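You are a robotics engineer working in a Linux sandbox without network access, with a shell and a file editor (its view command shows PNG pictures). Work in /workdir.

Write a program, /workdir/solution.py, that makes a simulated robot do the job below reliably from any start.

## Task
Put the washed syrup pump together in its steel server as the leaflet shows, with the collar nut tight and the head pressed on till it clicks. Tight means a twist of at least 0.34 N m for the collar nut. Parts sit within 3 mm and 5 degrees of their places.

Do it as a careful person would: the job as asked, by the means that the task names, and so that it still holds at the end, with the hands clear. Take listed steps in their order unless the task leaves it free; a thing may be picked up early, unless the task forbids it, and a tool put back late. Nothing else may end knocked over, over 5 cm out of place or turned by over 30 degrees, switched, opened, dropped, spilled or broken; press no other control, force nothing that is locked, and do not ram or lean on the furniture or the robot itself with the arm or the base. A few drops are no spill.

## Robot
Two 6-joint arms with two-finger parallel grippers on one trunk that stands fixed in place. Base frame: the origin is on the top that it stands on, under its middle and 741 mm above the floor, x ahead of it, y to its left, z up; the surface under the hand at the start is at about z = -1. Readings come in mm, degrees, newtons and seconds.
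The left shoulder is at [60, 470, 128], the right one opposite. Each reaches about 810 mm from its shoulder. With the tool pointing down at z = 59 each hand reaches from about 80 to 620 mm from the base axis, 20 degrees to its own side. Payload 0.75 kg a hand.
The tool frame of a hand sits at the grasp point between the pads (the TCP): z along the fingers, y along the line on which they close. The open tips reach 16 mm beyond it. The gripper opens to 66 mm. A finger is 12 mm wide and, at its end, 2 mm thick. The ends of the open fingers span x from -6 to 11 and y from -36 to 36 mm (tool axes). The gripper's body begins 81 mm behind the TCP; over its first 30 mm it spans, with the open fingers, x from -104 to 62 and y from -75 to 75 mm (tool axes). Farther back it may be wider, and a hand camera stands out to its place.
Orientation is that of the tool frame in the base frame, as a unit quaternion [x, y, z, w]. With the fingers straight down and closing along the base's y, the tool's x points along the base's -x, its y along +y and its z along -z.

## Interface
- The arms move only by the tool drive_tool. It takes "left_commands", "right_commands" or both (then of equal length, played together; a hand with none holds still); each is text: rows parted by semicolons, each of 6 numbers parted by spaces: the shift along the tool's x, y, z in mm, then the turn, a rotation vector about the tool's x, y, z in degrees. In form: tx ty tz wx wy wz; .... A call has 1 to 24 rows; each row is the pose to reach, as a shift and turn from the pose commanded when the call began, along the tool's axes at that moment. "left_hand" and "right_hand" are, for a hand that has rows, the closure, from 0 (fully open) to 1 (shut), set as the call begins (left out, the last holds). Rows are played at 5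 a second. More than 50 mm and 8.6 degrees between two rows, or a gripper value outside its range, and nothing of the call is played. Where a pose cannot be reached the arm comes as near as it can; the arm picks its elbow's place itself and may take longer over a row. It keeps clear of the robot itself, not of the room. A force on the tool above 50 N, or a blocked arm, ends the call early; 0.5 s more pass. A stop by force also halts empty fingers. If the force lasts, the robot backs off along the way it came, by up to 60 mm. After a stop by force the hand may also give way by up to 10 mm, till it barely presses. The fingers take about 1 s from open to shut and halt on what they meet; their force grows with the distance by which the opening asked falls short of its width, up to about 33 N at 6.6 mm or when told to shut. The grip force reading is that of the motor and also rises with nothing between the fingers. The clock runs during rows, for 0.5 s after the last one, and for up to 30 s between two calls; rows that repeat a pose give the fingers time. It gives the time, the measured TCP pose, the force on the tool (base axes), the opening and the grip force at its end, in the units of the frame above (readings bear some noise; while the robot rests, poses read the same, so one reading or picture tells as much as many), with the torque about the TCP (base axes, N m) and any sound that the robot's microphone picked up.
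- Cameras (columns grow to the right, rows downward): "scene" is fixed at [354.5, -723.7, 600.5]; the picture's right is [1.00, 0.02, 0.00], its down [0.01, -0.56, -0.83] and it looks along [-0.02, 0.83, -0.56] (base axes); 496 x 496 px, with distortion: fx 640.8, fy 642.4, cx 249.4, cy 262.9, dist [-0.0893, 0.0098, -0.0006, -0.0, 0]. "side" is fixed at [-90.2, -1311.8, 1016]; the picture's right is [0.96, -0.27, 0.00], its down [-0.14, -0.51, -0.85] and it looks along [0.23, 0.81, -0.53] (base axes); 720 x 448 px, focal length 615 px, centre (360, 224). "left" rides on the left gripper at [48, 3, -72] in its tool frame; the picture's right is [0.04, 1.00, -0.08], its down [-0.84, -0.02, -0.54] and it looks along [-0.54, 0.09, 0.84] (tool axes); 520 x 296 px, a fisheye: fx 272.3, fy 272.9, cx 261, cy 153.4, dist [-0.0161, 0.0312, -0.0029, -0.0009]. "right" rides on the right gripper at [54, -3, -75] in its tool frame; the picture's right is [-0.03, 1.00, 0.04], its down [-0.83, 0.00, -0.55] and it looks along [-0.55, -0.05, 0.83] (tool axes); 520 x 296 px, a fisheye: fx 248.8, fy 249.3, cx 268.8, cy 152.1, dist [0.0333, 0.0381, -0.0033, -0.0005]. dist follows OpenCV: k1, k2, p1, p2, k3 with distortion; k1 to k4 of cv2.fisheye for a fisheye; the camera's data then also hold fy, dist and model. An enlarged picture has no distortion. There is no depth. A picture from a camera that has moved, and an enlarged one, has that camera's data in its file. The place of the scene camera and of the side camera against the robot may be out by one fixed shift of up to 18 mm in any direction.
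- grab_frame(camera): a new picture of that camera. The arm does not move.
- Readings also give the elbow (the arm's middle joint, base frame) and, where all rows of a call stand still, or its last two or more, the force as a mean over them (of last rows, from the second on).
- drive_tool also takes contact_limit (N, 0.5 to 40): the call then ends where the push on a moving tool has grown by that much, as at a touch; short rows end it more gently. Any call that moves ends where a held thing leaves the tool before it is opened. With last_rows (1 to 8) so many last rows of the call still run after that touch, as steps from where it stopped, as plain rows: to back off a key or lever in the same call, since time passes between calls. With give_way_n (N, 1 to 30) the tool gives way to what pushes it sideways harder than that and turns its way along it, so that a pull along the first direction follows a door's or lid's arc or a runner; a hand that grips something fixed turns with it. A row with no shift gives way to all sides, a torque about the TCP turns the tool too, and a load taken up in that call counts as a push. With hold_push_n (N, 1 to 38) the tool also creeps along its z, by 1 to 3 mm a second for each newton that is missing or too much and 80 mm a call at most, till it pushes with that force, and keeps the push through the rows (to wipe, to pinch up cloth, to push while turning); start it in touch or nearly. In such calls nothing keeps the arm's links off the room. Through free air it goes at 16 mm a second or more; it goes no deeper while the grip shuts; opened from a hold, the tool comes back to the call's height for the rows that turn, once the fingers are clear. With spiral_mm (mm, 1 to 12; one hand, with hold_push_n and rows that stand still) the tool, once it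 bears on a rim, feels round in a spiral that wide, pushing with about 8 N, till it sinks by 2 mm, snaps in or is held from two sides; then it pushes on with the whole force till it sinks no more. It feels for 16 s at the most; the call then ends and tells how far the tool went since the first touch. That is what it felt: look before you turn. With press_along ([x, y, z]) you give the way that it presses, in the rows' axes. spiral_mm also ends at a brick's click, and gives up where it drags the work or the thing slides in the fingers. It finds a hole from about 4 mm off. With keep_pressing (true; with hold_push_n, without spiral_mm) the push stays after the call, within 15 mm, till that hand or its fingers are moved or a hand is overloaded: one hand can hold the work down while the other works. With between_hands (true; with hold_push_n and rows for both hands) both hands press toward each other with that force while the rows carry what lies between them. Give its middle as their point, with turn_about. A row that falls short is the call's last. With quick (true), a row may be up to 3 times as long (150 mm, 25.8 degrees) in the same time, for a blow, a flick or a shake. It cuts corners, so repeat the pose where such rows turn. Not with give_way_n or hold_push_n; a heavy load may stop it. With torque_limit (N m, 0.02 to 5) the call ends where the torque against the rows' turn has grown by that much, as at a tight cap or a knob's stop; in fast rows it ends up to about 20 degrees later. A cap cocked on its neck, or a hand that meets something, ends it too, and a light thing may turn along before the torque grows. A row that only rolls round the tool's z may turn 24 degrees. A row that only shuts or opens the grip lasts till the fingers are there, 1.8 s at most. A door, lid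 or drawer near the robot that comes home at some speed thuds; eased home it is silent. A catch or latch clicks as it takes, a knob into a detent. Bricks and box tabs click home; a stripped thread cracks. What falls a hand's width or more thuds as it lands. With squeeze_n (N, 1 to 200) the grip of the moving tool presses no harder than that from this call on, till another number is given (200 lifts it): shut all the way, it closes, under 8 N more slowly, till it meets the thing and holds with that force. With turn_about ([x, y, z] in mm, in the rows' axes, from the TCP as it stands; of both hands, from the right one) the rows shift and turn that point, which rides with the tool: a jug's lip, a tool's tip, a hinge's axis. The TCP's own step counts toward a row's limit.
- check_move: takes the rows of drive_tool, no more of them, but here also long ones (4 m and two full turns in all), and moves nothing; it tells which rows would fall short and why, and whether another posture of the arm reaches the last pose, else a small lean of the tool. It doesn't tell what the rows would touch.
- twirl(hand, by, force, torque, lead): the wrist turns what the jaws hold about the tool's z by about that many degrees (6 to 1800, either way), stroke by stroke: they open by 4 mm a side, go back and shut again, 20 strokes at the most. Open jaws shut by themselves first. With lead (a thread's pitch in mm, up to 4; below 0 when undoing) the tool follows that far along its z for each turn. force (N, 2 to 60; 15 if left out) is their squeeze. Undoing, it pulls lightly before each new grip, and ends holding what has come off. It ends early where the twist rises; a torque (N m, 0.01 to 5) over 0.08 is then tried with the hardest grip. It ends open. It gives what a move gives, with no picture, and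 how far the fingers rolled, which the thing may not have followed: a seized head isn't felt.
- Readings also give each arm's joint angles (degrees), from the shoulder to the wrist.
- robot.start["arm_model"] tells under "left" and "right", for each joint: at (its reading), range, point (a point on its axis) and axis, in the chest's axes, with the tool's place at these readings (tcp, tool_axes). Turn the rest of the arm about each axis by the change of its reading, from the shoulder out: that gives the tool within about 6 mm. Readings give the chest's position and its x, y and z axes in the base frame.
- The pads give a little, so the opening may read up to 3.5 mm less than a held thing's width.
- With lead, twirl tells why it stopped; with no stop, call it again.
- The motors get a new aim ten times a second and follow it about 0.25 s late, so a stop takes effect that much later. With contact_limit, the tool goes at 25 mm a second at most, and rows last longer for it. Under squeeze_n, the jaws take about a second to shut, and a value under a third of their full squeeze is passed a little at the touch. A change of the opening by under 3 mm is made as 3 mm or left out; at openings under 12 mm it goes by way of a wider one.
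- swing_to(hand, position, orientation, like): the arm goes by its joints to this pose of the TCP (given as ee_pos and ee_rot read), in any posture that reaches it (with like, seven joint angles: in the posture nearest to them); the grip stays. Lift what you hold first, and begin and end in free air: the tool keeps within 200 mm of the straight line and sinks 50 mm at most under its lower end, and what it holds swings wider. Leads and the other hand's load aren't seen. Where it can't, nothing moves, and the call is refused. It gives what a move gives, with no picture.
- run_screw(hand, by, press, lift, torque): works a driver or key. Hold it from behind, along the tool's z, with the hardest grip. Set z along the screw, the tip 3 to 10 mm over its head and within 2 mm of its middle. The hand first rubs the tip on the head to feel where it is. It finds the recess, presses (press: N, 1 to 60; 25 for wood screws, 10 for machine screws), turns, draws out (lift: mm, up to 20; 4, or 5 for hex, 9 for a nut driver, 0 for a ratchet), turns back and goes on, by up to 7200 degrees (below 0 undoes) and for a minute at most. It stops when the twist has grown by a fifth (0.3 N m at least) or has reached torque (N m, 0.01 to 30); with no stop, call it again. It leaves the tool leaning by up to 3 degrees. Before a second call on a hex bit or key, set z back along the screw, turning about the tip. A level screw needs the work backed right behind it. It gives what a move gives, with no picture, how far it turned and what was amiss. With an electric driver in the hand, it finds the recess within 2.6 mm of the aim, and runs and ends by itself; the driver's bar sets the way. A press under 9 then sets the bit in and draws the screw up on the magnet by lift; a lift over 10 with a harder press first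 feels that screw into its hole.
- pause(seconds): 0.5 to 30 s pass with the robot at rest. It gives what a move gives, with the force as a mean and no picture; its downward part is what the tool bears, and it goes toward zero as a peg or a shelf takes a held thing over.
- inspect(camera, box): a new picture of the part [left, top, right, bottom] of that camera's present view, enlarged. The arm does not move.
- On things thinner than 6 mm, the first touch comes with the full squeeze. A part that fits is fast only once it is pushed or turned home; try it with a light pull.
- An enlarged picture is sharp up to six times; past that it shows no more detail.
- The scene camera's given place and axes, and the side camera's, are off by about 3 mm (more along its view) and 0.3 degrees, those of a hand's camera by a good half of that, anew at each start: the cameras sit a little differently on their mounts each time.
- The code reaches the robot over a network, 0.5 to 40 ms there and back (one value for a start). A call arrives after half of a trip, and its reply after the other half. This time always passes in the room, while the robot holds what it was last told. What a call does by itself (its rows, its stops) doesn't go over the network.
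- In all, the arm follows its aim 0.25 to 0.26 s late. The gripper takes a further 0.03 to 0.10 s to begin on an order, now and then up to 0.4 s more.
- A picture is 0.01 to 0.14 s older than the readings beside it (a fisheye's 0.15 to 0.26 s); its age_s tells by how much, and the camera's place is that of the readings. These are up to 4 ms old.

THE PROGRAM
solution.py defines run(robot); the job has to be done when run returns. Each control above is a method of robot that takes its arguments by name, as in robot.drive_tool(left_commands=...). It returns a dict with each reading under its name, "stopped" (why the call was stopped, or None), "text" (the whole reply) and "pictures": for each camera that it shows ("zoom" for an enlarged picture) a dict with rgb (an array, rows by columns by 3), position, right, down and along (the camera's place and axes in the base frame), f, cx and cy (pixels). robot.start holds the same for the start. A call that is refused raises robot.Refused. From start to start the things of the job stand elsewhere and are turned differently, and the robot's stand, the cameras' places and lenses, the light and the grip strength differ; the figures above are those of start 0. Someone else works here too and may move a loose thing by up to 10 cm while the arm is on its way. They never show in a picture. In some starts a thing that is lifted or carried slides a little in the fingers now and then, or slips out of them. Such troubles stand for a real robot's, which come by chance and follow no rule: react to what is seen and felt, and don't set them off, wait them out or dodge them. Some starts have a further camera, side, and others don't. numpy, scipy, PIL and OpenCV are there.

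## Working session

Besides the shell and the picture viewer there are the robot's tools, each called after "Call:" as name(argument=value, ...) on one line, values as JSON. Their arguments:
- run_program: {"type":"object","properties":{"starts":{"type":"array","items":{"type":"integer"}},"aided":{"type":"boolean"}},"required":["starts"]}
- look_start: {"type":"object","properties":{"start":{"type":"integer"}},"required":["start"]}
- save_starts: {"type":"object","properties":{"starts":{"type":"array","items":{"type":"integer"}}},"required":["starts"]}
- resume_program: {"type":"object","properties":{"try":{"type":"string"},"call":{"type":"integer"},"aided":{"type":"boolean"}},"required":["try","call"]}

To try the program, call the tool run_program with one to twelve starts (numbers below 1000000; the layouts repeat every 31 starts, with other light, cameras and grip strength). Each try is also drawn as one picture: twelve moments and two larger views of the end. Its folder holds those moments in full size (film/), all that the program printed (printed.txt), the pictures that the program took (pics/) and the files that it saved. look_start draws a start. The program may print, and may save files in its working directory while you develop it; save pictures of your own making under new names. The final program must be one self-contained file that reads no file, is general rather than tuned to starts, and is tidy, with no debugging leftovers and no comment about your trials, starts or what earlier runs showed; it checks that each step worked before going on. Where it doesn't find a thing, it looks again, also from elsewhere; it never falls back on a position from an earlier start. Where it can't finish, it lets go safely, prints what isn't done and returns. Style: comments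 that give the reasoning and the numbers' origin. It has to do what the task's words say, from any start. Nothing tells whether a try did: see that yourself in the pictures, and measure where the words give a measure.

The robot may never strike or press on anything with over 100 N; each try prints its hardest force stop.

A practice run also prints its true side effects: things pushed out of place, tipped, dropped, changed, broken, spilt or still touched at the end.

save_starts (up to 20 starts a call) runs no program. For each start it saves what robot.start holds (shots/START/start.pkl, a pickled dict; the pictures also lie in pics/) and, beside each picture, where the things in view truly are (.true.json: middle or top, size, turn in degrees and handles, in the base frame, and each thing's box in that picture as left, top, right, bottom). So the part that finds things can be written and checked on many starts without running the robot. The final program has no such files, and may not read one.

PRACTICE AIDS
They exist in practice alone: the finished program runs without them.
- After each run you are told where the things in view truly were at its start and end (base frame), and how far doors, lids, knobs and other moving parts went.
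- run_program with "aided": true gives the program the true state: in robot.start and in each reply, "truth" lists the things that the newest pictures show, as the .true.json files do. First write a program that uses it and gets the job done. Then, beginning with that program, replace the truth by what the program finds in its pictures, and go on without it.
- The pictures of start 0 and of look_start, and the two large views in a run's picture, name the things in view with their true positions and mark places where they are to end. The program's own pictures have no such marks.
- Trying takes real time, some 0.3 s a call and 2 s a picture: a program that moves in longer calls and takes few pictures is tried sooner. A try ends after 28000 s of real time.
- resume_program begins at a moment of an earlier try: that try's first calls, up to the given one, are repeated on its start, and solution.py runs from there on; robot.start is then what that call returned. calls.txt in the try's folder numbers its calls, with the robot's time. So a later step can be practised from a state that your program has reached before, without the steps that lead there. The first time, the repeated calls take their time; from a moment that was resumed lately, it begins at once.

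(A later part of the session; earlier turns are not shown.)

```bash
cd /workdir && cat src/p1_base.py src/p2_shapes.py
```

```text
"""Assemble the syrup pump in its server, in the leaflet's order.

The arms read their pose some millimetres and degrees wrong, while the parts fit with under a
millimetre of play. So one Kalman filter holds the parts' places together with the errors of
arms and cameras, and every picture corrects it by laying the parts' known outlines on the
picture's edges. Moves are planned against that map and servoed joint by joint.

Units are mm, degrees and newtons. A pose is a 4 x 4 matrix in the base frame.
"""
import itertools

import cv2
import numpy as np
from scipy.ndimage import map_coordinates
from scipy.spatial import ConvexHull
from scipy.spatial.transform import Rotation

HANDS = ("left", "right")
UP = np.array([0.0, 0.0, 1.0])
norm = np.linalg.norm


class Trouble(Exception):
    """A step did not work out. The caller looks again and retries, or gives up."""


# ---------------------------------------------------------------------------------------------
# Geometry
# ---------------------------------------------------------------------------------------------

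def rot_y(angle):
    c, s = np.cos(np.radians(angle)), np.sin(np.radians(angle))
    return np.array([[c, 0, s], [0, 1, 0], [-s, 0, c]])


def rot_z(angle):
    c, s = np.cos(np.radians(angle)), np.sin(np.radians(angle))
    return np.array([[c, -s, 0], [s, c, 0], [0, 0, 1]])


def turn(vector):
    """Rotation matrix of a rotation vector."""
    return cv2.Rodrigues(np.radians(np.asarray(vector, float)))[0]


def turn_of(matrix):
    """Rotation vector of a rotation matrix."""
    return np.degrees(Rotation.from_matrix(matrix[:3, :3]).as_rotvec())


def frame(rotation=np.eye(3), position=(0, 0, 0)):
    pose = np.eye(4)
    pose[:3, :3], pose[:3, 3] = rotation, position
    return pose


def inverse(pose):
    return frame(pose[:3, :3].T, -pose[:3, :3].T @ pose[:3, 3])


def apply(pose, points):
    return np.asarray(points, float) @ pose[:3, :3].T + pose[:3, 3]


def shifted(pose, shift):
    return frame(pose[:3, :3], pose[:3, 3] + shift)


def nudged(pose, step):
    """The pose shifted by step[:3] and turned about its own origin by step[3:6]."""
    return frame(turn(step[3:6]) @ pose[:3, :3], pose[:3, 3] + step[:3])


def step_between(start, end):
    """The step for which nudged(start, step) is end."""
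    return np.r_[end[:3, 3] - start[:3, 3], turn_of(end[:3, :3] @ start[:3, :3].T)]


def unit(vectors):
    return vectors / (norm(vectors, axis=-1, keepdims=True) + 1e-12)


def heading(vector):
    return np.degrees(np.arctan2(vector[1], vector[0]))


def wrap(angle, period=360):
    return (angle + period / 2) % period - period / 2


def tilt_of(pose):
    return np.degrees(np.arccos(np.clip(pose[2, 2], -1, 1)))


def circle(radius, z=0.0, count=24):
    angle = np.arange(count) * 2 * np.pi / count
    return np.c_[radius * np.cos(angle), radius * np.sin(angle), np.full(count, z)]


def pointing_down(yaw, lean=0.0):
    """Tool axes with a level closing line. The camera looks toward the heading yaw, and the
    fingers swing that way by lean."""
    return rot_z(yaw) @ rot_y(180 - lean)


# ---------------------------------------------------------------------------------------------
# Arm kinematics (lengths and ranges as in robot.start["arm_model"])
# ---------------------------------------------------------------------------------------------

SHOULDER = {"left": np.array([60.0, 470.0, 128.0]), "right": np.array([60.0, -470.0, 128.0])}
UPPER_ARM, FOREARM, WRIST_TO_TCP = np.array([60.0, 0.0, 300.0]), 300.0, 199.8
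UPPER_ARM_SKEW = np.degrees(np.arctan2(UPPER_ARM[0], UPPER_ARM[2]))
# The ranges, less room for the friction lead. The elbow also keeps off its stretched pose
# (11 degrees) and the wrist off its straight one, where small shifts need large turns.
JOINT_LOW = np.array([-170, -98, 24, -120, 15, -170])
JOINT_HIGH = np.array([170, 65, 165, 120, 121, 170])


def arm_points(hand, q):
    """Elbow, wrist and tool pose at the joint angles q, counted as for the right arm."""
    axes = rot_z(q[0]) @ rot_y(q[1])
    elbow = SHOULDER[hand] + axes @ UPPER_ARM
    axes = axes @ rot_y(q[2])
    wrist = elbow + FOREARM * axes[:, 2]
    axes = axes @ rot_z(q[3]) @ rot_y(q[4]) @ rot_z(q[5])
    return elbow, wrist, frame(axes, wrist + WRIST_TO_TCP * axes[:, 2])


def forward(hand, q):
    return arm_points(hand, q)[2]


def joints_for(hand, pose):
    """Joint angles with the elbow up and the wrist bent down; beyond reach, the stretched arm."""
    wrist = pose[:3, 3] - WRIST_TO_TCP * pose[:3, 2] - SHOULDER[hand]
    upper = norm(UPPER_ARM)
    cosine = np.clip((wrist @ wrist - upper ** 2 - FOREARM ** 2) / (2 * upper * FOREARM), -1, 1)
    bend = np.arccos(cosine)
    slope = np.arctan2(norm(wrist[:2]), wrist[2]) - np.arctan2(FOREARM * np.sin(bend),
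                                                               upper + FOREARM * cosine)
    waist = heading(wrist)
    shoulder, elbow = np.degrees(slope) - UPPER_ARM_SKEW, np.degrees(bend) + UPPER_ARM_SKEW
    rest = (rot_z(waist) @ rot_y(shoulder + elbow)).T @ pose[:3, :3]
    return np.array([waist, shoulder, elbow, heading(rest[:, 2]), tilt_of(rest),
                     heading((-rest[2, 0], rest[2, 1]))])


def in_range(q, spare=0.0):
    return bool(np.all(q > JOINT_LOW + spare) and np.all(q < JOINT_HIGH - spare))


def read_pose(reply, hand):
    return frame(Rotation.from_quat(reply[hand + "_ee_rot"]).as_matrix(), reply[hand + "_ee_pos"])


# ---------------------------------------------------------------------------------------------
# Pictures
# ---------------------------------------------------------------------------------------------

class Picture:
    """One picture with its lens, and its edges sorted by direction."""

    DIRECTIONS = 8

    def __init__(self, camera, data):
        self.camera, self.data, self.rgb = camera, data, np.asarray(data["rgb"])
        axes = np.array([data["right"], data["down"], data["along"]]).T
        self.given = frame(Rotation.from_matrix(axes).as_matrix(), data["position"])
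        self.size = np.array(self.rgb.shape[1::-1])
        # Lifting the dark tones gives the black nut's edges as much weight as the white parts'.
        self.smooth = cv2.GaussianBlur(255 * (self.rgb.astype(np.float32) / 255) ** 0.75, (0, 0), 0.8)
        self._edges = self._distances = None

    def project(self, points):
        """Pixels of points in the camera's frame; those behind it land far outside."""
        x, y, z = np.moveaxis(points, -1, 0)
        data = self.data
        if data.get("model") == "fisheye":
            radius = np.hypot(x, y) + 1e-9
            angle = np.arctan2(radius, z)
            gain = angle * np.polyval([*data["dist"][::-1], 1], np.minimum(angle, 1.4) ** 2) / radius
            a, b = x * gain, y * gain
        else:
            a, b = x / np.maximum(z, 1), y / np.maximum(z, 1)
            if data.get("dist") is not None:
                k1, k2, p1, p2, k3 = data["dist"]
                r2 = np.minimum(a * a + b * b, 1)
                gain = 1 + r2 * (k1 + r2 * (k2 + r2 * k3))
                a, b = (a * gain + 2 * p1 * a * b + p2 * (r2 + 2 * a * a),
                        b * gain + p1 * (r2 + 2 * b * b) + 2 * p2 * a * b)
        pixels = np.stack([data["f"] * a + data["cx"], data.get("fy", data["f"]) * b + data["cy"]], -1)
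        return np.where(z[..., None] > 1, pixels - 0.5, -1e4)   # cx, cy count from the first pixel's corner

    def holds(self, pixels, border=3):
        return np.all((pixels >= border) & (pixels <= self.size - 1 - border), axis=-1)

    def lookup(self, layer, pixels):
        """Values of a picture-sized array at the nearest pixels."""
        at = np.clip(np.rint(pixels), 0, self.size - 1).astype(np.int32)
        return layer[at[..., 1], at[..., 0]]

    def normals(self, points, tangents):
        along = self.project(points + 0.05 * tangents) - self.project(points)
        return unit(along[:, ::-1] * (1, -1))

    @property
    def edges(self):
        """Canny edges of the strongest colour channel: mask, direction, least slope that counts."""
        if self._edges is None:
            dx, dy = (cv2.Sobel(self.smooth, cv2.CV_32F, *order) for order in ((1, 0), (0, 1)))
            channel = np.argmax(dx * dx + dy * dy, axis=2)[..., None]
            dx, dy = (np.take_along_axis(d, channel, 2)[..., 0] for d in (dx, dy))
            # Most of a picture is plain, so a low percentile of the slope measures its grain.
            least = max(14.0, 2.6 * np.percentile(np.hypot(dx, dy), 25))
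            mask = cv2.Canny(dx.astype(np.int16), dy.astype(np.int16), least, 2 * least, L2gradient=True)
            self._edges = mask > 0, np.degrees(np.arctan2(dy, dx)), least / 8   # Sobel's gain is 8
        return self._edges

    def edge_distance(self, pixels, normals):
        """Distance from each pixel to the nearest edge that runs about the same way."""
        sector = 180 / self.DIRECTIONS
        if self._distances is None:
            mask, direction, _ = self.edges
            self._distances = np.stack([
                cv2.distanceTransform(np.uint8(~(mask & (abs(wrap(direction - k * sector, 180)) < sector))),
                                      cv2.DIST_L2, 3) for k in range(self.DIRECTIONS)], -1)
        layer = np.rint(heading(normals.T) / sector).astype(int) % self.DIRECTIONS
        at = np.clip(np.rint(pixels), 0, self.size - 1).astype(np.int32)
        return self._distances[at[..., 1], at[..., 0], layer]

    def nearest_edge(self, pixels, normals, reach):
        """Offset along each normal to the likeliest edge within reach, and whether there is one."""
        offsets = np.arange(-reach - 1.5, reach + 1.51, 0.5)
        line = (pixels[:, None] + offsets[:, None] * normals[:, None]).astype(np.float32)
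        side = (normals[:, None, ::-1] * (1, -1)).astype(np.float32)

        def colours(at):
            return cv2.remap(self.smooth, at, None, cv2.INTER_LINEAR, borderMode=cv2.BORDER_REPLICATE)

        before, on, after = colours(line - side), colours(line), colours(line + side)
        mean = (before + on + after) / 3
        slope = abs(mean[:, 4:] - mean[:, :-4]).max(axis=2) / 2
        askew = abs(after - before)[:, 2:-2].max(axis=2) / 2
        offsets, middle = offsets[3:-3], slope[:, 1:-1]
        peak = ((middle > slope[:, :-2]) & (middle >= slope[:, 2:]) & (middle > self.edges[2])
                & (askew[:, 1:-1] < 0.6 * middle))
        merit = peak * middle ** 0.4 * np.exp(-(offsets / reach) ** 2)
        row, best = np.arange(len(pixels)), merit.argmax(axis=1)
        a, b, c = (slope[row, best + k] for k in range(3))
        fraction = np.clip(0.5 * (a - c) / np.minimum(a - 2 * b + c, -1e-6), -1, 1)
        return offsets[best] + 0.5 * fraction, merit[row, best] > 0


# ---------------------------------------------------------------------------------------------
# Shapes. Sizes were measured in enlarged pictures; the whole pump shares one scale factor,
# which the filter finds anew. A part's origin is the middle of its foot, z its axis.
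# ---------------------------------------------------------------------------------------------

class Shape:
    """What a part looks like and what room it takes.

    rings (radius, z), squares (half width, z) and lines (polylines) are its sharp edges.
    rods (start, end, radius) are round walls, whose outline depends on the eye.
    tubes (inner radius, outer radius, bottom, top) and boxes (the same in half widths) are solid.
    """

    SPACING = 2.5   # between edge samples
    ROUGH = 0.12    # how far the true edges may lie from these
    SKIN = 0.3      # solids shrink by this, so that they do not hide their own edges

    def __init__(self, rings=(), squares=(), lines=(), rods=(), tubes=(), boxes=(), period=0):
        self.rods = [(np.array(a, float), np.array(b, float), r) for a, b, r in rods]
        self.tubes, self.boxes = tubes, boxes
        self.period = period   # the turn about z that leaves its looks unchanged; 0: any
        self.height = max(solid[3] for solid in (*tubes, *boxes))
        self.curves = []
        for radius, z in rings:
            points = circle(radius, z, max(28, int(2 * np.pi * radius / self.SPACING)))
            self.curves.append((points, unit(np.cross(UP, points))))
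        sides = [[rot_z(a) @ (w, -w, z), rot_z(a) @ (w, w, z)]
                 for w, z in squares for a in range(0, 360, 90)]
        for line in (*sides, *lines):
            pieces = [self.along(a, b) for a, b in itertools.pairwise(np.array(line, float))]
            self.curves.append(tuple(np.vstack(column) for column in zip(*pieces)))
        self.skin = self.outer_points()
        self.radius = norm(self.skin[:, :2], axis=1).max()

    def along(self, start, end):
        count = int(np.clip(norm(end - start) / self.SPACING, 1, 22))
        points = start + (np.arange(count)[:, None] + 0.5) / count * (end - start)
        return points, np.tile(unit(end - start), (count, 1))

    def outer_points(self):
        points = [circle(r, z, 16) for _, r, low, high in self.tubes
                  for z in np.linspace(low, high, int((high - low) / 12) + 2)]
        for _, w, low, high in self.boxes:
            for z, angle in itertools.product((low, high), range(0, 360, 90)):
                points.append(np.linspace((w, -w, z), (w, w, z), 9) @ rot_z(angle).T)
        points += [np.linspace(a, b, 6) + (0, 0, dz) for a, b, r in self.slanted_rods() for dz in (-r, r)]
        return np.vstack(points)

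    def slanted_rods(self):
        return [rod for rod in self.rods if norm((rod[1] - rod[0])[:2]) > 0]

    def outlines(self, eye):
        for start, end, radius in self.rods:
            axis = unit(end - start)
            toward = eye - start - axis * (axis @ (eye - start))
            cosine = radius / max(norm(toward), 1e-6)
            if cosine < 0.9:
                for side in (1, -1):
                    out = cosine * unit(toward) + side * np.sqrt(1 - cosine ** 2) * np.cross(axis, unit(toward))
                    yield self.along(start + radius * out, end + radius * out)

    def edges(self, eye):
        """Points, tangents and curve numbers of the edges that an eye (in its frame) can see."""
        curves = [*self.curves, *self.outlines(eye)]
        points, tangents = (np.vstack(column) for column in zip(*curves))
        numbers = np.concatenate([np.full(len(c[0]), k) for k, c in enumerate(curves)])
        seen = ~self.hides(eye, points, self.SKIN)
        return points[seen], tangents[seen], numbers[seen]

    def hides(self, eye, points, shrink):
        """Whether the line from each point to the eye passes through the solids."""
        ray = eye - points
        ray[abs(ray) < 1e-6] = 1e-6
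        hidden = np.zeros(len(points), bool)
        for square, solids in ((False, self.tubes), (True, self.boxes)):
            for inner, outer, low, high in solids:
                ends = (np.array([[low + shrink], [high - shrink]]) - points[:, 2]) / ray[:, 2]
                enter, leave = np.clip(ends.min(0), 0, 1), np.clip(ends.max(0), 0, 1)
                farthest = np.maximum(*(norm((points + t[:, None] * ray)[:, :2], np.inf if square else 2, 1)
                                        for t in (enter, leave)))
                if square:
                    walls = ((outer - shrink) * np.array([[[-1]], [[1]]]) - points[:, :2]) / ray[:, :2]
                    crosses = np.maximum(enter, walls.min(0).max(1)) < np.minimum(leave, walls.max(0).min(1))
                else:
                    nearest = np.clip(-(points * ray)[:, :2].sum(1) / (ray[:, :2] ** 2).sum(1), enter, leave)
                    crosses = norm((points + nearest[:, None] * ray)[:, :2], axis=1) < outer - shrink
                hidden |= (enter < leave) & crosses & (farthest > inner + shrink)
        return hidden

    def distance(self, points):
        """Distance from points to the part, with its bores taken as filled."""
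        gaps = []
        for order, solids in ((2, self.tubes), (np.inf, self.boxes)):
            radial = norm(points[:, :2], order, 1)
            for _, outer, low, high in solids:
                side, end = radial - outer, np.maximum(low - points[:, 2], points[:, 2] - high)
                gaps.append(np.where((side > 0) & (end > 0), np.hypot(side, end), np.maximum(side, end)))
        for start, end, radius in self.slanted_rods():
            share = np.clip((points - start) @ (end - start) / norm(end - start) ** 2, 0, 1)
            gaps.append(norm(points - start - share[:, None] * (end - start), axis=1) - radius)
        return np.min(gaps, axis=0)


class Ball(Shape):
    """A mirror ball. Its rim reflects the table and is faint; the horizon in it is plain to see."""

    def __init__(self, radius):
        super().__init__(tubes=[(0, radius, 0, 2 * radius)])

    def edges(self, eye):
        middle = self.radius * UP
        view = unit(eye - middle)
        across = unit(np.cross(view, (0.31, 0.95, 0.02)))
        ring = circle(1, 0, 32)
        sine = self.radius / norm(eye - middle)
        rim = sine * view + np.sqrt(1 - sine ** 2) * (ring[:, :1] * across + ring[:, 1:2] * np.cross(view, across))
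        horizon = unit(view + ring)
        tangents = [unit(np.roll(n, -1, 0) - np.roll(n, 1, 0)) for n in (rim, horizon)]
        return middle + self.radius * np.vstack([rim, horizon]), np.vstack(tangents), np.repeat([0, 1], 32)


class Coil(Shape):
    """A right-handed spring whose ends lie flat. Its edges are the two sides of its wire."""

    ROUGH = 0.3   # the wire is faceted, and its underside mirrors the table

    def __init__(self, radius, wire, height, turns, flat):
        super().__init__(tubes=[(radius - wire, radius + wire, 0, height)], period=360)
        wound = (np.arange(16 * turns) + 0.5) / 16
        self.wire = wire
        self.path = np.c_[radius * np.cos(2 * np.pi * wound), radius * np.sin(2 * np.pi * wound),
                          np.interp(wound, [flat, turns - flat], [wire + 0.5, height - wire - 0.5])]

    def edges(self, eye):
        tangents = unit(np.gradient(self.path, axis=0))
        side = self.wire * unit(np.cross(tangents, eye - self.path))
        quarters = np.arange(2 * len(side)) * 4 // (2 * len(side))
        return np.vstack([self.path + side, self.path - side]), np.vstack([tangents] * 2), quarters


def wall(radius, low, high):
    return (0, 0, low), (0, 0, high), radius


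SHAPES = {
    "server": Shape(
        squares=[(60.6, 97.8), (48.3, 97.8), (47.0, 96.1)],
        lines=[[(x, y, 20), (x, y, 97.8)] for x in (-60.6, 60.6) for y in (-60.6, 60.6)],
        boxes=[(47.0, 60.6, 0, 96.1), (48.3, 60.6, 90, 97.8)], period=90),
    "lid": Shape(
        squares=[(57.6, 10.0)], rings=[(21.55, 29.7), (19.3, 29.7), (18.0, 28.4), (21.7, 10.1)],
        rods=[wall(21.75, 10.5, 28)], tubes=[(18.0, 21.6, 0, 28.4), (19.3, 21.55, 20, 29.7)],
        boxes=[(15, 57.6, 7, 10.0), (15, 46.3, 0, 8)], period=90),
    "cylinder": Shape(
        rings=[(21.5, 99.8), (15.6, 99.8), (14.1, 98.4), (21.5, 91.2), (17.65, 0)],
        rods=[wall(17.65, 1, 90), wall(21.5, 91.2, 99.8)],
        tubes=[(14.1, 17.65, 0, 95), (14.1, 21.5, 91.2, 98.4), (15.6, 21.5, 95, 99.8)]),
    "ball": Ball(6.35),
    "spring": Coil(11.25, 0.95, 43.0, turns=7, flat=0.65),
    "plunger": Shape(
        rings=[(8.3, 101.5), (7.3, 101.5), (13.8, 11.9), (13.75, 0.5), (13.8, 4.7), (13.8, 7.2)],
        rods=[wall(8.9, 13, 100.5), wall(13.8, 1, 11.9)],
        tubes=[(7.3, 8.9, 10, 100.6), (7.3, 8.3, 90, 101.5), (0, 13.8, 0, 11.9)]),
    "nut": Shape(
        rings=[(27.2, 22.4), (9.4, 22.4), (27.25, 0)], rods=[wall(27.5, 0, 22.4)],
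        tubes=[(9.4, 27.2, 0, 22.4)]),
    "ring": Shape(
        rings=[(14.6, 13.6), (10.3, 13.6), (9.3, 12.65), (14.6, 0)], rods=[wall(14.6, 0, 13.6)],
        tubes=[(9.3, 14.6, 0, 12.65), (10.3, 14.6, 9, 13.6)]),
    # The spout points along the head's x.
    "head": Shape(
        rings=[(18.55, 29.3), (22.5, 25.4), (22.5, 17.5), (15.65, 0)],
        rods=[wall(22.5, 17.5, 25.4), wall(15.65, 0, 14), ((23, 0, 20.5), (56, 0, 20.5), 4.85),
              ((62.8, 0, 16), (66.9, 0, 7), 4.85)],
        tubes=[(0, 15.65, 0, 18), (0, 22.5, 17.5, 25.4), (0, 18.55, 20, 29.3)], period=360),
}

# The gripper in tool axes, measured in pictures from the side. A finger is a wedge; each row
# is one cut through it: z, x from and to, and y from and to beyond half the opening.
FINGER = np.array([(16.5, -1.4, 8.7, 0.0, 1.2), (-31, -17.9, 21.0, 4.4, 22.0),
                   (-47, -24.0, 30.0, 6.5, 26.0), (-70, -24.0, 30.0, 8.0, 27.0)])
# The three edges of a fingertip that stand out against the table in the hand's own camera.
FINGER_OUTLINE = np.array([[(-1.4, -0.1, 16.5), (-11.2, 2.55, -11.5)], [(-1.4, -0.1, 16.5), (8.7, -0.1, 16.5)],
                           [(8.7, 0.8, 16.5), (14.05, 13.95, -11.5)]])
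PAD_X = 3.5        # the middle of the fingertips
TIP_Z = FINGER[0, 0]
FULL_OPENING = 66.0
# Rail, hand camera, the bracket opposite to it and the wrist, by their opposite corners.
GRIPPER_BLOCKS = [((-18, -74, -96), (22, 74, -70)), ((20, -13, -95), (67, 13, -66)),
                  ((-112, -26, -142), (-30, 26, -96)), ((-36, -30, -200), (22, 30, -96))]


def finger_corners(opening, side):
    """Corners of each cut through one finger, in order round the cut."""
    return np.array([[(x, side * (opening / 2 + y), z) for x, y in ((x0, y0), (x1, y0), (x1, y1), (x0, y1))]
                     for z, x0, x1, y0, y1 in FINGER])


def fingers_hide(eye, points, opening, margin=0.8):
    """Whether the line from each point to the eye (in tool axes) passes through a finger."""
    hidden = np.zeros(len(points), bool)
    for side in (1, -1):
        for low, high in itertools.pairwise(finger_corners(opening, side)):
            planes = ConvexHull(np.vstack([low, high]), qhull_options="QJ").equations
            outside = points @ planes[:, :3].T + planes[:, 3] - margin
            rate = (eye - points) @ planes[:, :3].T
            crossing = -outside / np.where(abs(rate) < 1e-9, 1e-9, rate)
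            enter = np.where(rate < 0, crossing, 0).max(axis=1)
            leave = np.where(rate >= 0, crossing, 1).min(axis=1)
            hidden |= np.maximum(enter, 0) < np.minimum(leave, 1)
    return hidden


def finger_edges(opening):
    """The fingertips' outline, like Shape.edges."""
    ends = np.vstack([(FINGER_OUTLINE + (0, opening / 2, 0)) * (1, side, 1) for side in (1, -1)])
    points = np.vstack([np.linspace(a, b, 18)[1:-1] for a, b in ends])
    return points, unit(ends[:, 1] - ends[:, 0]).repeat(16, axis=0), np.arange(len(ends)).repeat(16)
```

```bash
cd /workdir && cat src/p3_filter.py src/p4_arms.py
```

```text
# ---------------------------------------------------------------------------------------------
# The filter: where everything is, and how wrong the arms and cameras read
# ---------------------------------------------------------------------------------------------

PARTS = ("server", "lid", "cylinder", "inlet ball", "spring", "plunger", "nut", "ring",
         "outlet ball", "head")   # in the leaflet's order


def shape_of(name):
    return SHAPES[name.split()[-1]]


class Fit:
    """How well a part's outline lay on a picture: the share of its samples that met an edge."""

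    def __init__(self, share=0.0, samples=0, surprise=0.0, state=None, spread=None):
        self.share, self.samples, self.surprise = share, samples, surprise
        self.state, self.spread = state, spread

    def __bool__(self):
        # Among the leaflet's print a wrong outline still meets edges with a third of its samples.
        return bool(self.samples >= 20 and self.share >= 0.45 and self.surprise < 5)


class Scene:
    """An extended Kalman filter over small corrections to all poses."""

    # Standard deviations. Those of the cameras and arms follow the task's description.
    ARM_DOUBT = {"joints": [0.8, 1, 1, 3, 3, 3], "sag": [0.8] * 3, "base": [7] * 3 + [0.4] * 3,
                 "tip": [2.5] * 3, "local": [0.7] * 3 + [0.15] * 3, "mount": [1.3] * 3 + [0.2] * 3}
    LOCAL_RANGE = 150.0   # travel after which the unexplained rest of an arm's error is new

    def __init__(self, start):
        doubts = {"scale": [0.025], "table": [6.0], "scene": [9] * 3 + [0.3] * 3, "side": [9] * 3 + [0.3] * 3}
        doubts.update({(hand, key): doubt for hand in HANDS for key, doubt in self.ARM_DOUBT.items()})
        doubts.update({name: [0] * 6 for name in PARTS})
        ends = np.cumsum([len(doubt) for doubt in doubts.values()])
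        self.slot = {key: np.arange(end - len(doubt), end) for (key, doubt), end in zip(doubts.items(), ends)}
        self.state = np.zeros(ends[-1])
        self.state[self.slot["scale"]], self.state[self.slot["table"]] = 0.985, -4.0
        self.spread = np.diag(np.concatenate(list(doubts.values())) ** 2.0)
        self.parent, self.nominal = {}, {}   # a part rests on "table", on a part, or is in a hand
        self.q = {hand: joints_for(hand, read_pose(start, hand)) for hand in HANDS}
        self.opening = {hand: start[hand + "_opening"] for hand in HANDS}
        self.mount = {hand: inverse(read_pose(start, hand)) @ Picture(hand, start["pictures"][hand]).given
                      for hand in HANDS}
        self.random = np.random.default_rng(0)

    # ----- poses -----

    def value(self, key, state=None):
        return (self.state if state is None else state)[self.slot[key]]

    @property
    def scale(self):
        return self.value("scale")[0]

    @property
    def table(self):
        return self.value("table")[0]

    def tool(self, hand, q=None, state=None):
        """Where the tool truly is when the motors read q."""
        q = self.q[hand] if q is None else q
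        joints, sag, base, tip, local = (self.value((hand, key), state)
                                         for key in ("joints", "sag", "base", "tip", "local"))
        true = q + joints
        levers = np.sin(np.radians([q[1] + UPPER_ARM_SKEW, q[1] + q[2], q[1] + q[2] + q[4]]))
        true[[1, 2, 4]] += sag * levers
        foot = frame(position=SHOULDER[hand])
        return nudged(nudged(foot, base) @ inverse(foot) @ forward(hand, true) @ frame(position=tip), local)

    def joints_at(self, hand, pose):
        """The motor readings at which the tool is truly at the pose."""
        read = pose
        for _ in range(3):
            q = joints_for(hand, read)
            read = forward(hand, q) @ inverse(self.tool(hand, q)) @ pose
        return joints_for(hand, read)

    def eye(self, picture, state=None):
        if picture.camera in HANDS:
            mount = nudged(self.mount[picture.camera], self.value((picture.camera, "mount"), state))
            return self.tool(picture.camera, state=state) @ mount
        return nudged(picture.given, self.value(picture.camera, state))

    def relative(self, name, state=None):
        """A part's pose on its parent."""
        return nudged(self.nominal[name], self.value(name, state))

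    def pose(self, name, state=None):
        if name in HANDS:
            return self.tool(name, state=state)
        pose, parent = self.relative(name, state), self.parent[name]
        if parent == "table":
            return shifted(pose, self.value("table", state) * UP)
        if parent not in HANDS:
            pose[:3, 3] *= self.value("scale", state)
        return self.pose(parent, state) @ pose

    def points(self, name, points):
        return apply(self.pose(name), self.scale * np.asarray(points, float))

    def held_by(self, hand):
        return next((name for name, parent in self.parent.items() if parent == hand), None)

    # ----- changes -----

    def put(self, name, parent, pose, doubt, pivot=(0, 0, 0)):
        """Place a part anew. Its doubts are shifts and turns about the pivot, in the parent's axes."""
        slot = self.slot[name]
        self.parent[name], self.nominal[name] = parent, pose
        self.state[slot] = self.spread[slot, :] = self.spread[:, slot] = 0
        self.loosen(name, doubt, pivot)

    def loosen(self, name, doubt, pivot=(0, 0, 0)):
        modes = np.eye(6)
        lever = self.relative(name)[:3, :3] @ -np.asarray(pivot, float)
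        modes[:3, 3:] = np.radians(np.cross(np.eye(3), lever).T)
        modes = modes * doubt
        if not shape_of(name).period:   # a round part's turn about its axis cannot be seen
            axis = self.relative(name)[:3, 2]
            modes[3:] -= np.outer(axis, axis @ modes[3:])
        self.spread[np.ix_(self.slot[name], self.slot[name])] += modes @ modes.T

    def forget(self, name):
        self.parent.pop(name, None)

    def moved(self, hand, q):
        """Take a new reading. The farther the arm went, the less its local error is known."""
        step = step_between(forward(hand, self.q[hand]), forward(hand, q))
        kept = np.exp(-(norm(step[:3]) + 2 * norm(step[3:]) + 0.3) / self.LOCAL_RANGE)
        slot = self.slot[hand, "local"]
        self.state[slot] *= kept
        self.spread[slot, :] *= kept
        self.spread[:, slot] *= kept
        self.spread[slot, slot] += (1 - kept ** 2) * np.square(self.ARM_DOUBT["local"])
        self.q[hand] = q

    # ----- pictures -----

    def in_camera(self, picture, name, state):
        """Pose in the camera's frame and scale of a part, or of a hand's fingers."""
        scale = 1.0 if name in HANDS else self.value("scale", state)[0]
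        return inverse(self.eye(picture, state)) @ self.pose(name, state), scale

    def sensitivity(self, picture, name):
        """How that pose (6 rows) and scale (1 row) change with the state."""
        owners, link = {"scale", "table", picture.camera}, name
        while link is not None:
            owners.add(link)
            link = self.parent.get(link)
        pose, scale = self.in_camera(picture, name, self.state)
        rows = np.zeros((7, len(self.state)))
        for key, slot in self.slot.items():
            if (key[0] if isinstance(key, tuple) else key) in owners:
                for index in slot:
                    state = self.state.copy()
                    state[index] += 1e-3
                    other, other_scale = self.in_camera(picture, name, state)
                    rows[:, index] = np.r_[step_between(pose, other), other_scale / scale - 1] / 1e-3
        return rows

    def hidden(self, picture, points, but=(), state=None):
        """Whether other parts or the camera's own fingers stand before points in the base frame."""
        eye = self.eye(picture, state)[:3, 3]
        hidden = np.zeros(len(points), bool)
        for other in self.parent:
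            if other not in but:
                back = inverse(self.pose(other, state))
                hidden |= shape_of(other).hides(apply(back, eye) / self.scale,
                                                apply(back, points) / self.scale, Shape.SKIN)
        if picture.camera in HANDS and picture.camera not in but:
            back = inverse(self.tool(picture.camera, state=state))
            hidden |= fingers_hide(apply(back, eye), apply(back, points), self.opening[picture.camera])
        return hidden

    def samples(self, picture, name, state):
        """The visible edge samples in the camera's frame: origin, points, normals, curve numbers."""
        pose, scale = self.in_camera(picture, name, state)
        if name in HANDS:
            points, tangents, curves = finger_edges(self.opening[name])
        else:
            points, tangents, curves = shape_of(name).edges(inverse(pose)[:3, 3] / scale)
        points = apply(pose, scale * points)
        seen = picture.holds(picture.project(points))
        seen[seen] = ~self.hidden(picture, apply(self.eye(picture, state), points[seen]), (name,), state)
        points = points[seen]
        return pose[:3, 3], points, picture.normals(points, tangents[seen] @ pose[:3, :3].T), curves[seen]

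    def coarse_step(self, picture, origin, points, normals, doubt):
        """The best of many poses drawn from the doubt, narrowed down round by round."""
        pick = self.random.permutation(len(points))[:130]
        points, normals = points[pick], normals[pick]
        values, vectors = np.linalg.eigh(doubt)
        root = vectors * np.sqrt(np.maximum(values, 0))
        # Order the modes by how far they move the outline, in pixels.
        _, reach, modes = np.linalg.svd(pixel_rates(picture, origin, points).reshape(-1, 7) @ root,
                                        full_matrices=False)
        reach, root = reach / np.sqrt(len(points)), root @ modes.T
        if reach[0] < 0.8:
            return np.zeros(7)
        tolerance = max(2.0, reach[0] / 6)
        draws = 1.4 * self.random.standard_normal((int(np.clip(150 * reach[0], 600, 5000)), 7))
        for _ in range(int(np.log(tolerance / 1.5) / np.log(1.5)) + 3):
            steps = draws @ root.T
            turns = Rotation.from_rotvec(steps[:, 3:6], degrees=True).as_matrix() * (1 + steps[:, 6, None, None])
            pixels = picture.project((points - origin) @ turns.transpose(0, 2, 1) + origin + steps[:, None, :3])
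            score = (np.exp(-0.5 * (picture.edge_distance(pixels, normals) / tolerance) ** 2).mean(axis=1)
                     - 0.004 * (draws ** 2).sum(axis=1))
            best = draws[np.argsort(-score)[:60]]
            jitter = np.minimum(0.5, 0.8 * tolerance / (reach + 1e-9))
            draws = np.vstack([best, best.repeat(20, axis=0) + jitter * self.random.standard_normal((1200, 7))])
            tolerance = max(1.3, tolerance / 1.5)
        return root @ best[0]

    def fit(self, picture, name):
        """Lay a part's outline on the picture, without changing the filter yet."""
        origin, points, normals, _ = self.samples(picture, name, self.state)
        if len(points) < 20:
            return Fit()
        rows = self.sensitivity(picture, name)
        cross = self.spread @ rows.T
        doubt = rows @ cross
        units = np.array([1, 1, 1, 1, 1, 1, 0.01])
        weight = np.linalg.inv(doubt + np.diag(1e-6 * units ** 2))
        state = self.state + cross @ weight @ self.coarse_step(picture, origin, points, normals, doubt)
        rough = (Shape if name in HANDS else shape_of(name)).ROUGH * picture.data["f"] / np.median(norm(points, axis=1))
        for reach in max(1.3, 1.3 * rough) * np.array([3.0, 2.3, 1.9, 1.55, 1.55]):
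            origin, points, normals, curves = self.samples(picture, name, state)
            if len(points) < 20:
                return Fit()
            offsets, found = picture.nearest_edge(picture.project(points), normals, reach)
            rates = np.einsum("ni,nik->nk", normals, pixel_rates(picture, origin, points))
            # A curve errs as a whole (by its roughness and 0.4 px of blur), so however many
            # samples it has, it counts as six at most.
            weights = found * np.minimum(1, 6 / np.bincount(curves)[curves]) / (0.4 ** 2 + rough ** 2)
            weights = weights / (1 + (2.5 * offsets / reach) ** 2)
            information = rates.T @ (weights[:, None] * rates)
            gain = cross @ np.linalg.inv(np.eye(7) + information @ doubt)
            state = self.state + gain @ (rates.T @ (weights * offsets) + information @ rows @ (state - self.state))
        step = rows @ (state - self.state)
        spread = self.spread - gain @ information @ cross.T
        return Fit(np.mean(found & (abs(offsets) < reach / 1.55)), len(points), np.sqrt(step @ weight @ step),
                   state, (spread + spread.T) / 2)

    def see(self, picture, name):
        """Fit a part and, if its outline is there, learn from it."""
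        fit = self.fit(picture, name)
        if fit:
            self.state, self.spread = fit.state, fit.spread
        return fit


def pixel_rates(picture, origin, points):
    """Pixel motion of points per mm of shift, degree of turn and unit of growth about the origin."""
    arms = points - origin
    motions = [*np.eye(3), *(np.radians(np.cross(axis, arms)) for axis in np.eye(3)), arms]
    pixels = picture.project(points)
    return np.stack([(picture.project(points + 1e-3 * motion) - pixels) / 1e-3 for motion in motions], -1)


# ---------------------------------------------------------------------------------------------
# Driving the soft arms
# ---------------------------------------------------------------------------------------------

def between(start, end, shift, angle):
    """Even poses on the straight way from start (left out) to end, with steps no larger than these."""
    step = step_between(start, end)
    count = max(1, int(np.ceil(max(norm(step[:3]) / shift, norm(step[3:]) / angle))))
    return [nudged(start, step * k / count) for k in range(1, count + 1)]


class Arm:
    """One arm. Its joints stick, so each is commanded ahead of its goal by what it takes to slide."""

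    # From commanded less read angles: half the width of each joint's dead band, and the scatter
    # of where it comes to rest after sliding on, or back.
    BAND = np.array([0.08, 0.75, 0.3, 0.12, 0.2, 0.18])
    SCATTER_ON = np.array([0.08, 0.12, 0.14, 0.14, 0.15, 0.18])
    SCATTER_BACK = np.array([0.11, 0.28, 0.2, 0.17, 0.2, 0.24])

    def __init__(self, robot, scene, hand):
        self.robot, self.scene, self.hand = robot, scene, hand
        self.bias, self.way = np.zeros((2, 6)), np.zeros(6)
        self.reply = robot.start
        self.command = forward(hand, self.q + self.lead(self.q, self.way))

    @property
    def q(self):
        return self.scene.q[self.hand]

    @property
    def pose(self):
        return self.scene.tool(self.hand)

    @property
    def opening(self):
        return self.scene.opening[self.hand]

    def lead(self, q, way):
        """Command less reading of joints that slide that way. Shoulder and elbow also sag."""
        load = np.sin(np.radians(q[1] + UPPER_ARM_SKEW))
        return (self.bias[0] + np.array([0, -0.75 - load, -0.4, 0, 0, 0])
                + way * (self.bias[1] + self.BAND + np.array([0, 0.4 * load, 0, 0, 0, 0])))

    def note(self, reply):
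        self.reply = reply
        for hand in HANDS:
            self.scene.opening[hand] = reply[hand + "_opening"]
            self.scene.moved(hand, joints_for(hand, read_pose(reply, hand)))

    def play(self, commands, **options):
        """Drive through these commanded poses. Tells why it was stopped, if it was."""
        for first in range(0, len(commands), 24):   # a call takes 24 rows
            back = inverse(self.command)
            rows = [np.r_[(back @ pose)[:3, 3], turn_of(back @ pose)] for pose in commands[first:first + 24]]
            text = "; ".join(" ".join(f"{value:.3f}" for value in row) for row in rows)
            self.note(self.robot.drive_tool(**{self.hand + "_commands": text}, **options))
            self.command = commands[first + len(rows) - 1]
            if self.reply["stopped"]:
                break
        return self.reply["stopped"]

    def follow(self, path, free=True, rest=3, **options):
        """Go through these joint readings, one a row. In free air, learn the friction from it.

        Some rows of rest follow, since the arm trails by 0.25 s and a picture is as old again.
        """
        way, lead = self.way, joints_for(self.hand, self.command) - self.q
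        commands, last, driven = [self.command], self.q, np.zeros(6, bool)
        for q in path:
            slides = abs(q - last) > 0.02
            way = np.where(slides, np.sign(q - last), way)
            lead = np.where(slides, self.lead(q, way), lead)
            last, driven = np.where(slides, q, last), driven | slides
            commands += between(commands[-1], forward(self.hand, last + lead), 48, 8.2)
        stopped = self.play(commands[1:] + commands[-1:] * rest, **options)
        if stopped:
            # The command then lies about where the tool got to, by a rule that is not told exactly.
            self.command = forward(self.hand, self.q + self.lead(self.q, way * 0.5))
        elif free:
            miss = driven * (last - self.q)
            widen = 0.15 * miss * way * (way * self.way < 0)
            self.bias = self.bias + [0.55 * miss - widen * way, widen]
        self.way = way
        return stopped

    def glide(self, goal, step=35, **options):
        """Move the tool straight to a true pose."""
        return self.follow([self.scene.joints_at(self.hand, pose) for pose in between(self.pose, goal, step, 7)],
                           **options)

    def grip(self, opening, force=200):
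        """Open or shut the fingers. They take a second, and up to 0.5 s to begin."""
        closure = float(np.clip(1 - opening / FULL_OPENING, 0, 1))
        self.play([self.command] * 5, squeeze_n=force, **{self.hand + "_hand": closure})

    def best_step(self, goal, point, slack):
        """Joint readings that bring a point of the tool nearest to where it is at the goal.

        Slack holds the errors in shift and turn that weigh the same. A joint that moves adds its
        scatter and one that rests adds none, so only those move that are worth it.
        """
        at = frame(position=point)
        now = self.pose @ at
        error = step_between(now, goal @ at) / slack
        rates = np.array([step_between(now, self.scene.tool(self.hand, self.q + 0.01 * one) @ at)
                          for one in np.eye(6)]).T / 0.01 / np.c_[slack]
        steps = []
        for moving in list(itertools.product((False, True), repeat=6))[1:]:
            step = np.linalg.lstsq(rates * moving, error, rcond=None)[0] * moving
            scatter = moving * np.where(step * self.way < 0, self.SCATTER_BACK, self.SCATTER_ON)
            steps.append((norm(rates @ step - error) ** 2 + 0.5 * norm(rates * scatter) ** 2, step))
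        return self.q + min(steps, key=lambda pair: pair[0])[1]

    def miss(self, goal, point):
        at = frame(position=point)
        return step_between(goal @ at, self.pose @ at)

    def settle(self, goal, point, slack, tries=8):
        """Inch to the goal until the point is within the slack. Tells whether it got there."""
        for _ in range(tries):
            if norm(self.miss(goal, point) / slack) < 1:
                return True
            self.follow([self.best_step(goal, point, slack)])
        return norm(self.miss(goal, point) / slack) < 1
```

```bash
cd /workdir && cat src/p5_plan.py
```

```text
# ---------------------------------------------------------------------------------------------
# Planning: what is in the way, how to take a part, and how to get there
# ---------------------------------------------------------------------------------------------

def block_points(low, high, spacing=14):
    """Points on the faces of a box."""
    axes = [np.linspace(a, b, int((b - a) / spacing) + 2) for a, b in zip(low, high)]
    grid = np.array(list(itertools.product(*axes)))
    return grid[np.any((grid == low) | (grid == high), axis=1)]


BODY_POINTS = np.vstack([block_points(*block) for block in GRIPPER_BLOCKS])


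def finger_points(opening):
    points = []
    for side in (1, -1):
        for low, high in itertools.pairwise(finger_corners(opening, side)):
            cuts = np.linspace(low, high, int((low[0, 2] - high[0, 2]) / 7) + 2)
            points += [*cuts, *(cuts + np.roll(cuts, 1, axis=1)) / 2]
    return np.vstack(points)


class Wedge:
    """A leaflet on its easel. The pose's origin is the middle of its foot, x points into it."""

    SLANT = 17.0   # of its face from the vertical

    def __init__(self, pose, width):
        self.pose, self.width = pose, width
        self.back = inverse(pose)

    def distance(self, points):
        x, y, z = apply(self.back, points).T
        slant = np.radians(self.SLANT)
        # Its height and depth are 0.63 and 0.46 of its width.
        return np.max([z * np.sin(slant) - x * np.cos(slant), abs(y) - self.width / 2,
                       z - 0.64 * self.width, x - 0.47 * self.width], axis=0)


class Post:
    """Anything else in the way, as an upright cylinder."""

    def __init__(self, x, y, radius, top):
        self.middle, self.radius, self.top = np.array([x, y]), radius, top

    def distance(self, points):
        return np.maximum(norm(points[:, :2] - self.middle, axis=1) - self.radius, points[:, 2] - self.top)


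class Grasp:
    """How a part is taken: across this width, with its axis at this height lying this far
    beyond the TCP, best at this lean of the tool, and with this squeeze."""

    def __init__(self, width, height, depth, lean, force):
        self.width, self.height, self.depth, self.lean, self.force = width, height, depth, lean, force


GRASPS = {
    "lid": Grasp(43.4, 21.0, 9.0, 10, 200), "cylinder": Grasp(43.0, 95.5, 10.0, 15, 25),
    "ball": Grasp(12.7, 6.35, 12.0, 0, 15), "spring": Grasp(24.0, 35.0, 8.0, 15, 12),
    "plunger": Grasp(17.8, 91.0, 6.0, 15, 20), "nut": Grasp(54.6, 13.0, 9.0, 0, 200),
    "ring": Grasp(29.2, 7.0, 11.5, 5, 15), "head": Grasp(45.0, 21.5, 10.0, 10, 200),
}


class Seat:
    """Where a part goes. Its own height `lip` passes the top of the part `mouth`; it is let go
    with its foot at the height `release` on its parent, and comes to rest at `rest`."""

    def __init__(self, mouth, lip, parent, release, rest):
        self.mouth, self.lip, self.parent, self.release, self.rest = mouth, lip, parent, release, rest


SEATS = {
    "lid": Seat("server", 0, "server", 91.0, 90.6),
    "cylinder": Seat("lid", 0, "lid", -58.0, -61.5),
    "inlet ball": Seat("cylinder", 0, "cylinder", 96.0, 5.7),
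    "spring": Seat("cylinder", 0, "cylinder", 76.0, 12.0),
    "plunger": Seat("cylinder", 0, "cylinder", 58.0, 55.0),
    "nut": Seat("plunger", 18, "lid", 27.0, 25.5),
    "ring": Seat("plunger", 0, "nut", 27.0, 22.4),
    "outlet ball": Seat("plunger", 0, "plunger", 104.0, 87.6),
    "head": Seat("plunger", 0, "plunger", 95.0, 85.0),
}


def grasp_of(name):
    return GRASPS[name.split()[-1]]


class Planner:
    """Checks poses against the reach of the arms and against all that stands on the table."""

    LEANS = (0, 5, 10, 15, 20, 26, 32, 38)
    BACK_OFF = 45.0   # along the fingers: there the camera has the part in full view, and near

    def __init__(self, scene):
        self.scene = scene
        # The camera mast at the origin and the feet of the arms.
        self.fixtures = [Post(0, 0, 50, 1000), *(Post(*SHOULDER[hand][:2], 75, 100) for hand in HANDS)]
        self.clutter = []

    def distance(self, points, but=()):
        """From each point to the nearest thing, the table and things in the hands aside."""
        gap = np.full(len(points), 60.0)
        low, high = points.min(axis=0) - 60, points.max(axis=0) + 60
        for name, parent in self.scene.parent.items():
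            if name not in but and parent not in HANDS:
                pose, shape = self.scene.pose(name), shape_of(name)
                if np.all(pose[:3, 3] > low - 105) and np.all(pose[:3, 3] < high + 105):
                    gap = np.minimum(gap, shape.distance(apply(inverse(pose), points) / self.scene.scale))
        for thing in (*self.fixtures, *self.clutter):
            gap = np.minimum(gap, thing.distance(points))
        return gap

    def room(self, hand, pose, opening, touching=(), load=None):
        """The least gap around gripper, forearm and load; the named parts do not count.

        What is far from the fingertips is known less well and counts as 6 mm nearer.
        """
        elbow, wrist, _ = arm_points(hand, joints_for(hand, pose))
        near = finger_points(opening) if load is None else np.vstack([finger_points(opening), load])
        body = apply(pose, BODY_POINTS)
        return min(self.distance(apply(pose, near), touching).min(),
                   self.distance(body, touching).min() - 6, body[:, 2].min() - self.scene.table - 6,
                   self.distance(np.linspace(wrist, elbow, 8)).min() - 38)

    def strain(self, hand, poses):
        """How awkward the poses are for the arm: 0 is easy, and beyond its range infinite."""
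        q = np.array([self.scene.joints_at(hand, pose) for pose in poses])
        spare = np.minimum(q - JOINT_LOW, JOINT_HIGH - q).min()
        return np.inf if spare < 0 else max(0, 1 - spare / 15) ** 2 + (abs(q[:, 3]).max() / 70) ** 2

    def tool_at(self, name, place, yaw, lean):
        """The tool's pose when it holds the part upright with its foot at the place."""
        grasp, axes = grasp_of(name), pointing_down(yaw, lean)
        return frame(axes, place + grasp.height * self.scene.scale * UP - axes @ (PAD_X, 0, grasp.depth))

    def opening_for(self, name):
        return min(FULL_OPENING, grasp_of(name).width + 18)

    def pick_cost(self, hand, name, place, yaw, lean):
        pose = self.tool_at(name, place, yaw, lean)
        back = shifted(pose, -self.BACK_OFF * pose[:3, 2])
        poses = [pose, nudged(pose, step_between(pose, back) / 2), back, shifted(pose, 40 * UP)]
        cost = self.strain(hand, poses)
        if cost < np.inf:
            room = min(self.room(hand, p, self.opening_for(name), (name,)) for p in poses)
            cost += np.inf if room < 2.5 else 6 / (room - 1)
        return cost

    def entry_place(self, name, above=0.0):
        """Where a part's foot is when it is about to enter."""
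        seat = SEATS[name]
        return self.scene.points(seat.mouth, shape_of(seat.mouth).height * UP) + (above - seat.lip) * UP

    def release_place(self, name):
        return self.scene.points(SEATS[name].parent, SEATS[name].release * UP)

    def place_cost(self, hand, name, yaw, lean):
        places = self.entry_place(name, 14 + SEATS[name].lip), self.release_place(name)
        poses = [self.tool_at(name, place, yaw, lean) for place in places]
        cost = self.strain(hand, poses)
        if cost < np.inf:
            room = min(self.room(hand, pose, self.opening_for(name), PARTS) for pose in poses)
            cost += np.inf if room < 5 else 6 / (room - 1)
        return cost

    def yaws(self, hand, place):
        return heading(place - SHOULDER[hand]) + np.arange(-120, 121, 15)

    def grips(self, name, hands=HANDS):
        """All ways to take a part where it stands: (cost, hand, yaw, lean), the best first."""
        pose = self.scene.pose(name)
        ways = []
        for hand in hands:
            for yaw, lean in itertools.product(self.yaws(hand, pose[:3, 3]), self.LEANS):
                # The head's spout has to pass between the fingers.
                if name != "head" or abs(wrap(heading(pose[:, 0]) - yaw, 180)) < 32:
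                    cost = (self.pick_cost(hand, name, pose[:3, 3], yaw, lean)
                            + ((lean - grasp_of(name).lean) / 22) ** 2
                            + (wrap(yaw - heading(pose[:3, 3] - SHOULDER[hand])) / 150) ** 2)
                    ways.append((cost, hand, yaw, lean))
        return sorted(way for way in ways if way[0] < np.inf)

    def place_yaw(self, hand, name, lean, twist):
        """The best yaw of the tool at the seat, with its cost. Twist is the part's yaw less the
        tool's: lid and spout have to lie square to the server."""
        server = self.scene.pose("server")
        outward = heading(server[:3, 3] - SHOULDER[hand])
        if name in ("lid", "head"):
            yaws = outward + wrap(heading(server[:, 0]) - twist - outward + np.arange(0, 360, 90))
        else:
            yaws = self.yaws(hand, server[:3, 3])
        return min((self.place_cost(hand, name, yaw, lean) + ((yaw - outward) / 100) ** 2, yaw) for yaw in yaws)

    def direct(self, name):
        """The best way for one hand to take a part and seat it, or None."""
        best, known = (np.inf, None), {}
        for cost, hand, yaw, lean in self.grips(name):
            if cost > best[0]:
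                break
            twist = heading(self.scene.pose(name)[:, 0]) - yaw if name in ("lid", "head") else 0
            if (hand, lean, twist) not in known:
                known[hand, lean, twist] = self.place_yaw(hand, name, lean, twist)[0]
            best = min(best, (cost + known[hand, lean, twist], (hand, yaw, lean)), key=lambda pair: pair[0])
        return best[1]

    def free_spots(self, name):
        """Places on the table with room for a part at any yaw, those handiest for both arms first."""
        grid = np.stack(np.meshgrid(np.arange(60, 640, 4), np.arange(-520, 520, 4), self.scene.table), -1)[:, :, 0]
        gaps = np.min([self.distance(grid.reshape(-1, 3) + height * UP, (name,)) for height in (5, 20)], axis=0)
        room = 4 * cv2.distanceTransform(np.uint8(gaps.reshape(grid.shape[:2]) > 3), cv2.DIST_L2, 5)
        spots, spare = grid[::4, ::4].reshape(-1, 3), room[::4, ::4].ravel() - shape_of(name).radius
        farthest = np.max([norm((spots - SHOULDER[hand])[:, :2], axis=1) for hand in HANDS], axis=0)
        cost = np.maximum(farthest, 530) / 60 + 40 / np.maximum(spare, 1) + np.maximum(200 - spots[:, 0], 0) / 60
        usable = (spare > 6) & (spots[:, 0] > 125)
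        return spots[usable][np.argsort(cost[usable])]

    def relay(self, name):
        """A way to bring a part to a free spot from where it can be seated: (hand, yaw, lean),
        the spot, and the tool's yaw there."""
        scene = self.scene
        grips, pose = self.grips(name), scene.pose(name)
        kept = scene.nominal[name]
        try:
            for spot in self.free_spots(name)[:40]:
                for hand in HANDS:
                    for _, _, yaw, lean in [way for way in grips if way[1] == hand][:12:2]:
                        cost, there = min((self.pick_cost(hand, name, spot, there, lean), there)
                                          for there in self.yaws(hand, spot)[4:-4])
                        scene.nominal[name] = frame(rot_z(there - yaw) @ pose[:3, :3], (*spot[:2], 0))
                        if cost < np.inf and self.direct(name):
                            return (hand, yaw, lean), spot, there
        finally:
            scene.nominal[name] = kept
        raise Trouble(f"no hand can bring the {name} to the server")

    def stroke(self, hand):
        """The least lean that lets the hand swing well round the nut, and the yaws from and to."""
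        place, strokes = self.scene.pose("nut")[:3, 3], []
        for lean in self.LEANS:
            def free(yaw):
                pose = self.tool_at("nut", place, yaw, lean)
                return self.strain(hand, [pose]) < 1.5 and self.room(hand, pose, FULL_OPENING, PARTS) > 8

            for is_free, yaws in itertools.groupby(self.yaws(hand, place), free):
                yaws = list(yaws)
                half = min(90, (yaws[-1] - yaws[0]) / 2)
                if is_free and half >= 15:
                    strokes.append((lean + 600 / half, lean, np.mean(yaws) + half, np.mean(yaws) - half))
        if not strokes:
            raise Trouble("no room to turn the nut")
        return min(strokes)[1:]

    def load_points(self, hand):
        name = self.scene.held_by(hand)
        return None if name is None else apply(self.scene.relative(name), self.scene.scale * shape_of(name).skin)

    def within_reach(self, hand, pose):
        """The pose, drawn in toward the shoulder or pushed out as far as its reach demands."""
        outward = unit((pose[:3, 3] - SHOULDER[hand]) * (1, 1, 0))
        for shift in (0, *itertools.chain(*((-d, d) for d in range(10, 250, 10)))):
            if in_range(self.scene.joints_at(hand, shifted(pose, shift * outward))):
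                return shifted(pose, shift * outward)
        return None

    def route(self, hand, goal):
        """Poses up, round the shoulder and down to the goal, no higher than needed."""
        start, load = self.scene.tool(hand), self.load_points(hand)
        opening = self.scene.opening[hand]
        wanted = min(22, *(self.room(hand, pose, opening, load=load) - 2 for pose in (start, goal)))
        best = (-np.inf, None)
        for height in np.arange(min(start[2, 3], goal[2, 3]), 430, 25):
            tops = [self.within_reach(hand, shifted(pose, max(0, height - pose[2, 3]) * UP)) for pose in (start, goal)]
            if tops[0] is None or tops[1] is None:
                continue
            across = [self.within_reach(hand, pose) for pose in arc(hand, *tops)]
            if any(pose is None for pose in across):
                continue
            legs = [between(start, tops[0], 30, 7), across, between(tops[1], goal, 30, 7)]
            gaps = [min(self.room(hand, pose, opening, load=load) for pose in leg) for leg in legs]
            # The arm trails its rows and cuts corners, so the way across needs more room.
            lowest = min(apply(pose, finger_points(opening) if load is None else load)[:, 2].min() for pose in across)
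            spare = min(gaps[0] - wanted, gaps[2] - wanted, gaps[1] - 22, lowest - self.scene.table - 35)
            best = max(best, (spare, legs), key=lambda pair: pair[0])
            if spare >= 0:
                break
        if best[0] < -14:
            raise Trouble(f"no clear way for the {hand} hand")
        return best[1]


def arc(hand, start, end):
    """Poses between two others, swinging round the shoulder as the arm itself does."""
    foot = frame(position=SHOULDER[hand])
    angles = [heading(pose[:3, 3] - SHOULDER[hand]) for pose in (start, end)]
    first, last = (inverse(foot @ frame(rot_z(a))) @ pose for a, pose in zip(angles, (start, end)))
    spins = [heading(-pose[:3, 0]) for pose in (first, last)]
    first, last = (frame(rot_z(-spin) @ pose[:3, :3], pose[:3, 3]) for spin, pose in zip(spins, (first, last)))
    step, swing, spin = step_between(first, last), angles[1] - angles[0], spins[1] - spins[0]
    length = norm(step[:3]) + np.radians(abs(swing)) * max(first[0, 3], last[0, 3])
    count = int(max(length / 38, (abs(swing + spin) + norm(step[3:])) / 7)) + 1
    return [foot @ frame(rot_z(angles[0] + share * swing))
            @ nudged(nudged(first, share * step), np.r_[0, 0, 0, 0, 0, spins[0] + share * spin])
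            for share in np.arange(1, count + 1) / count]
```

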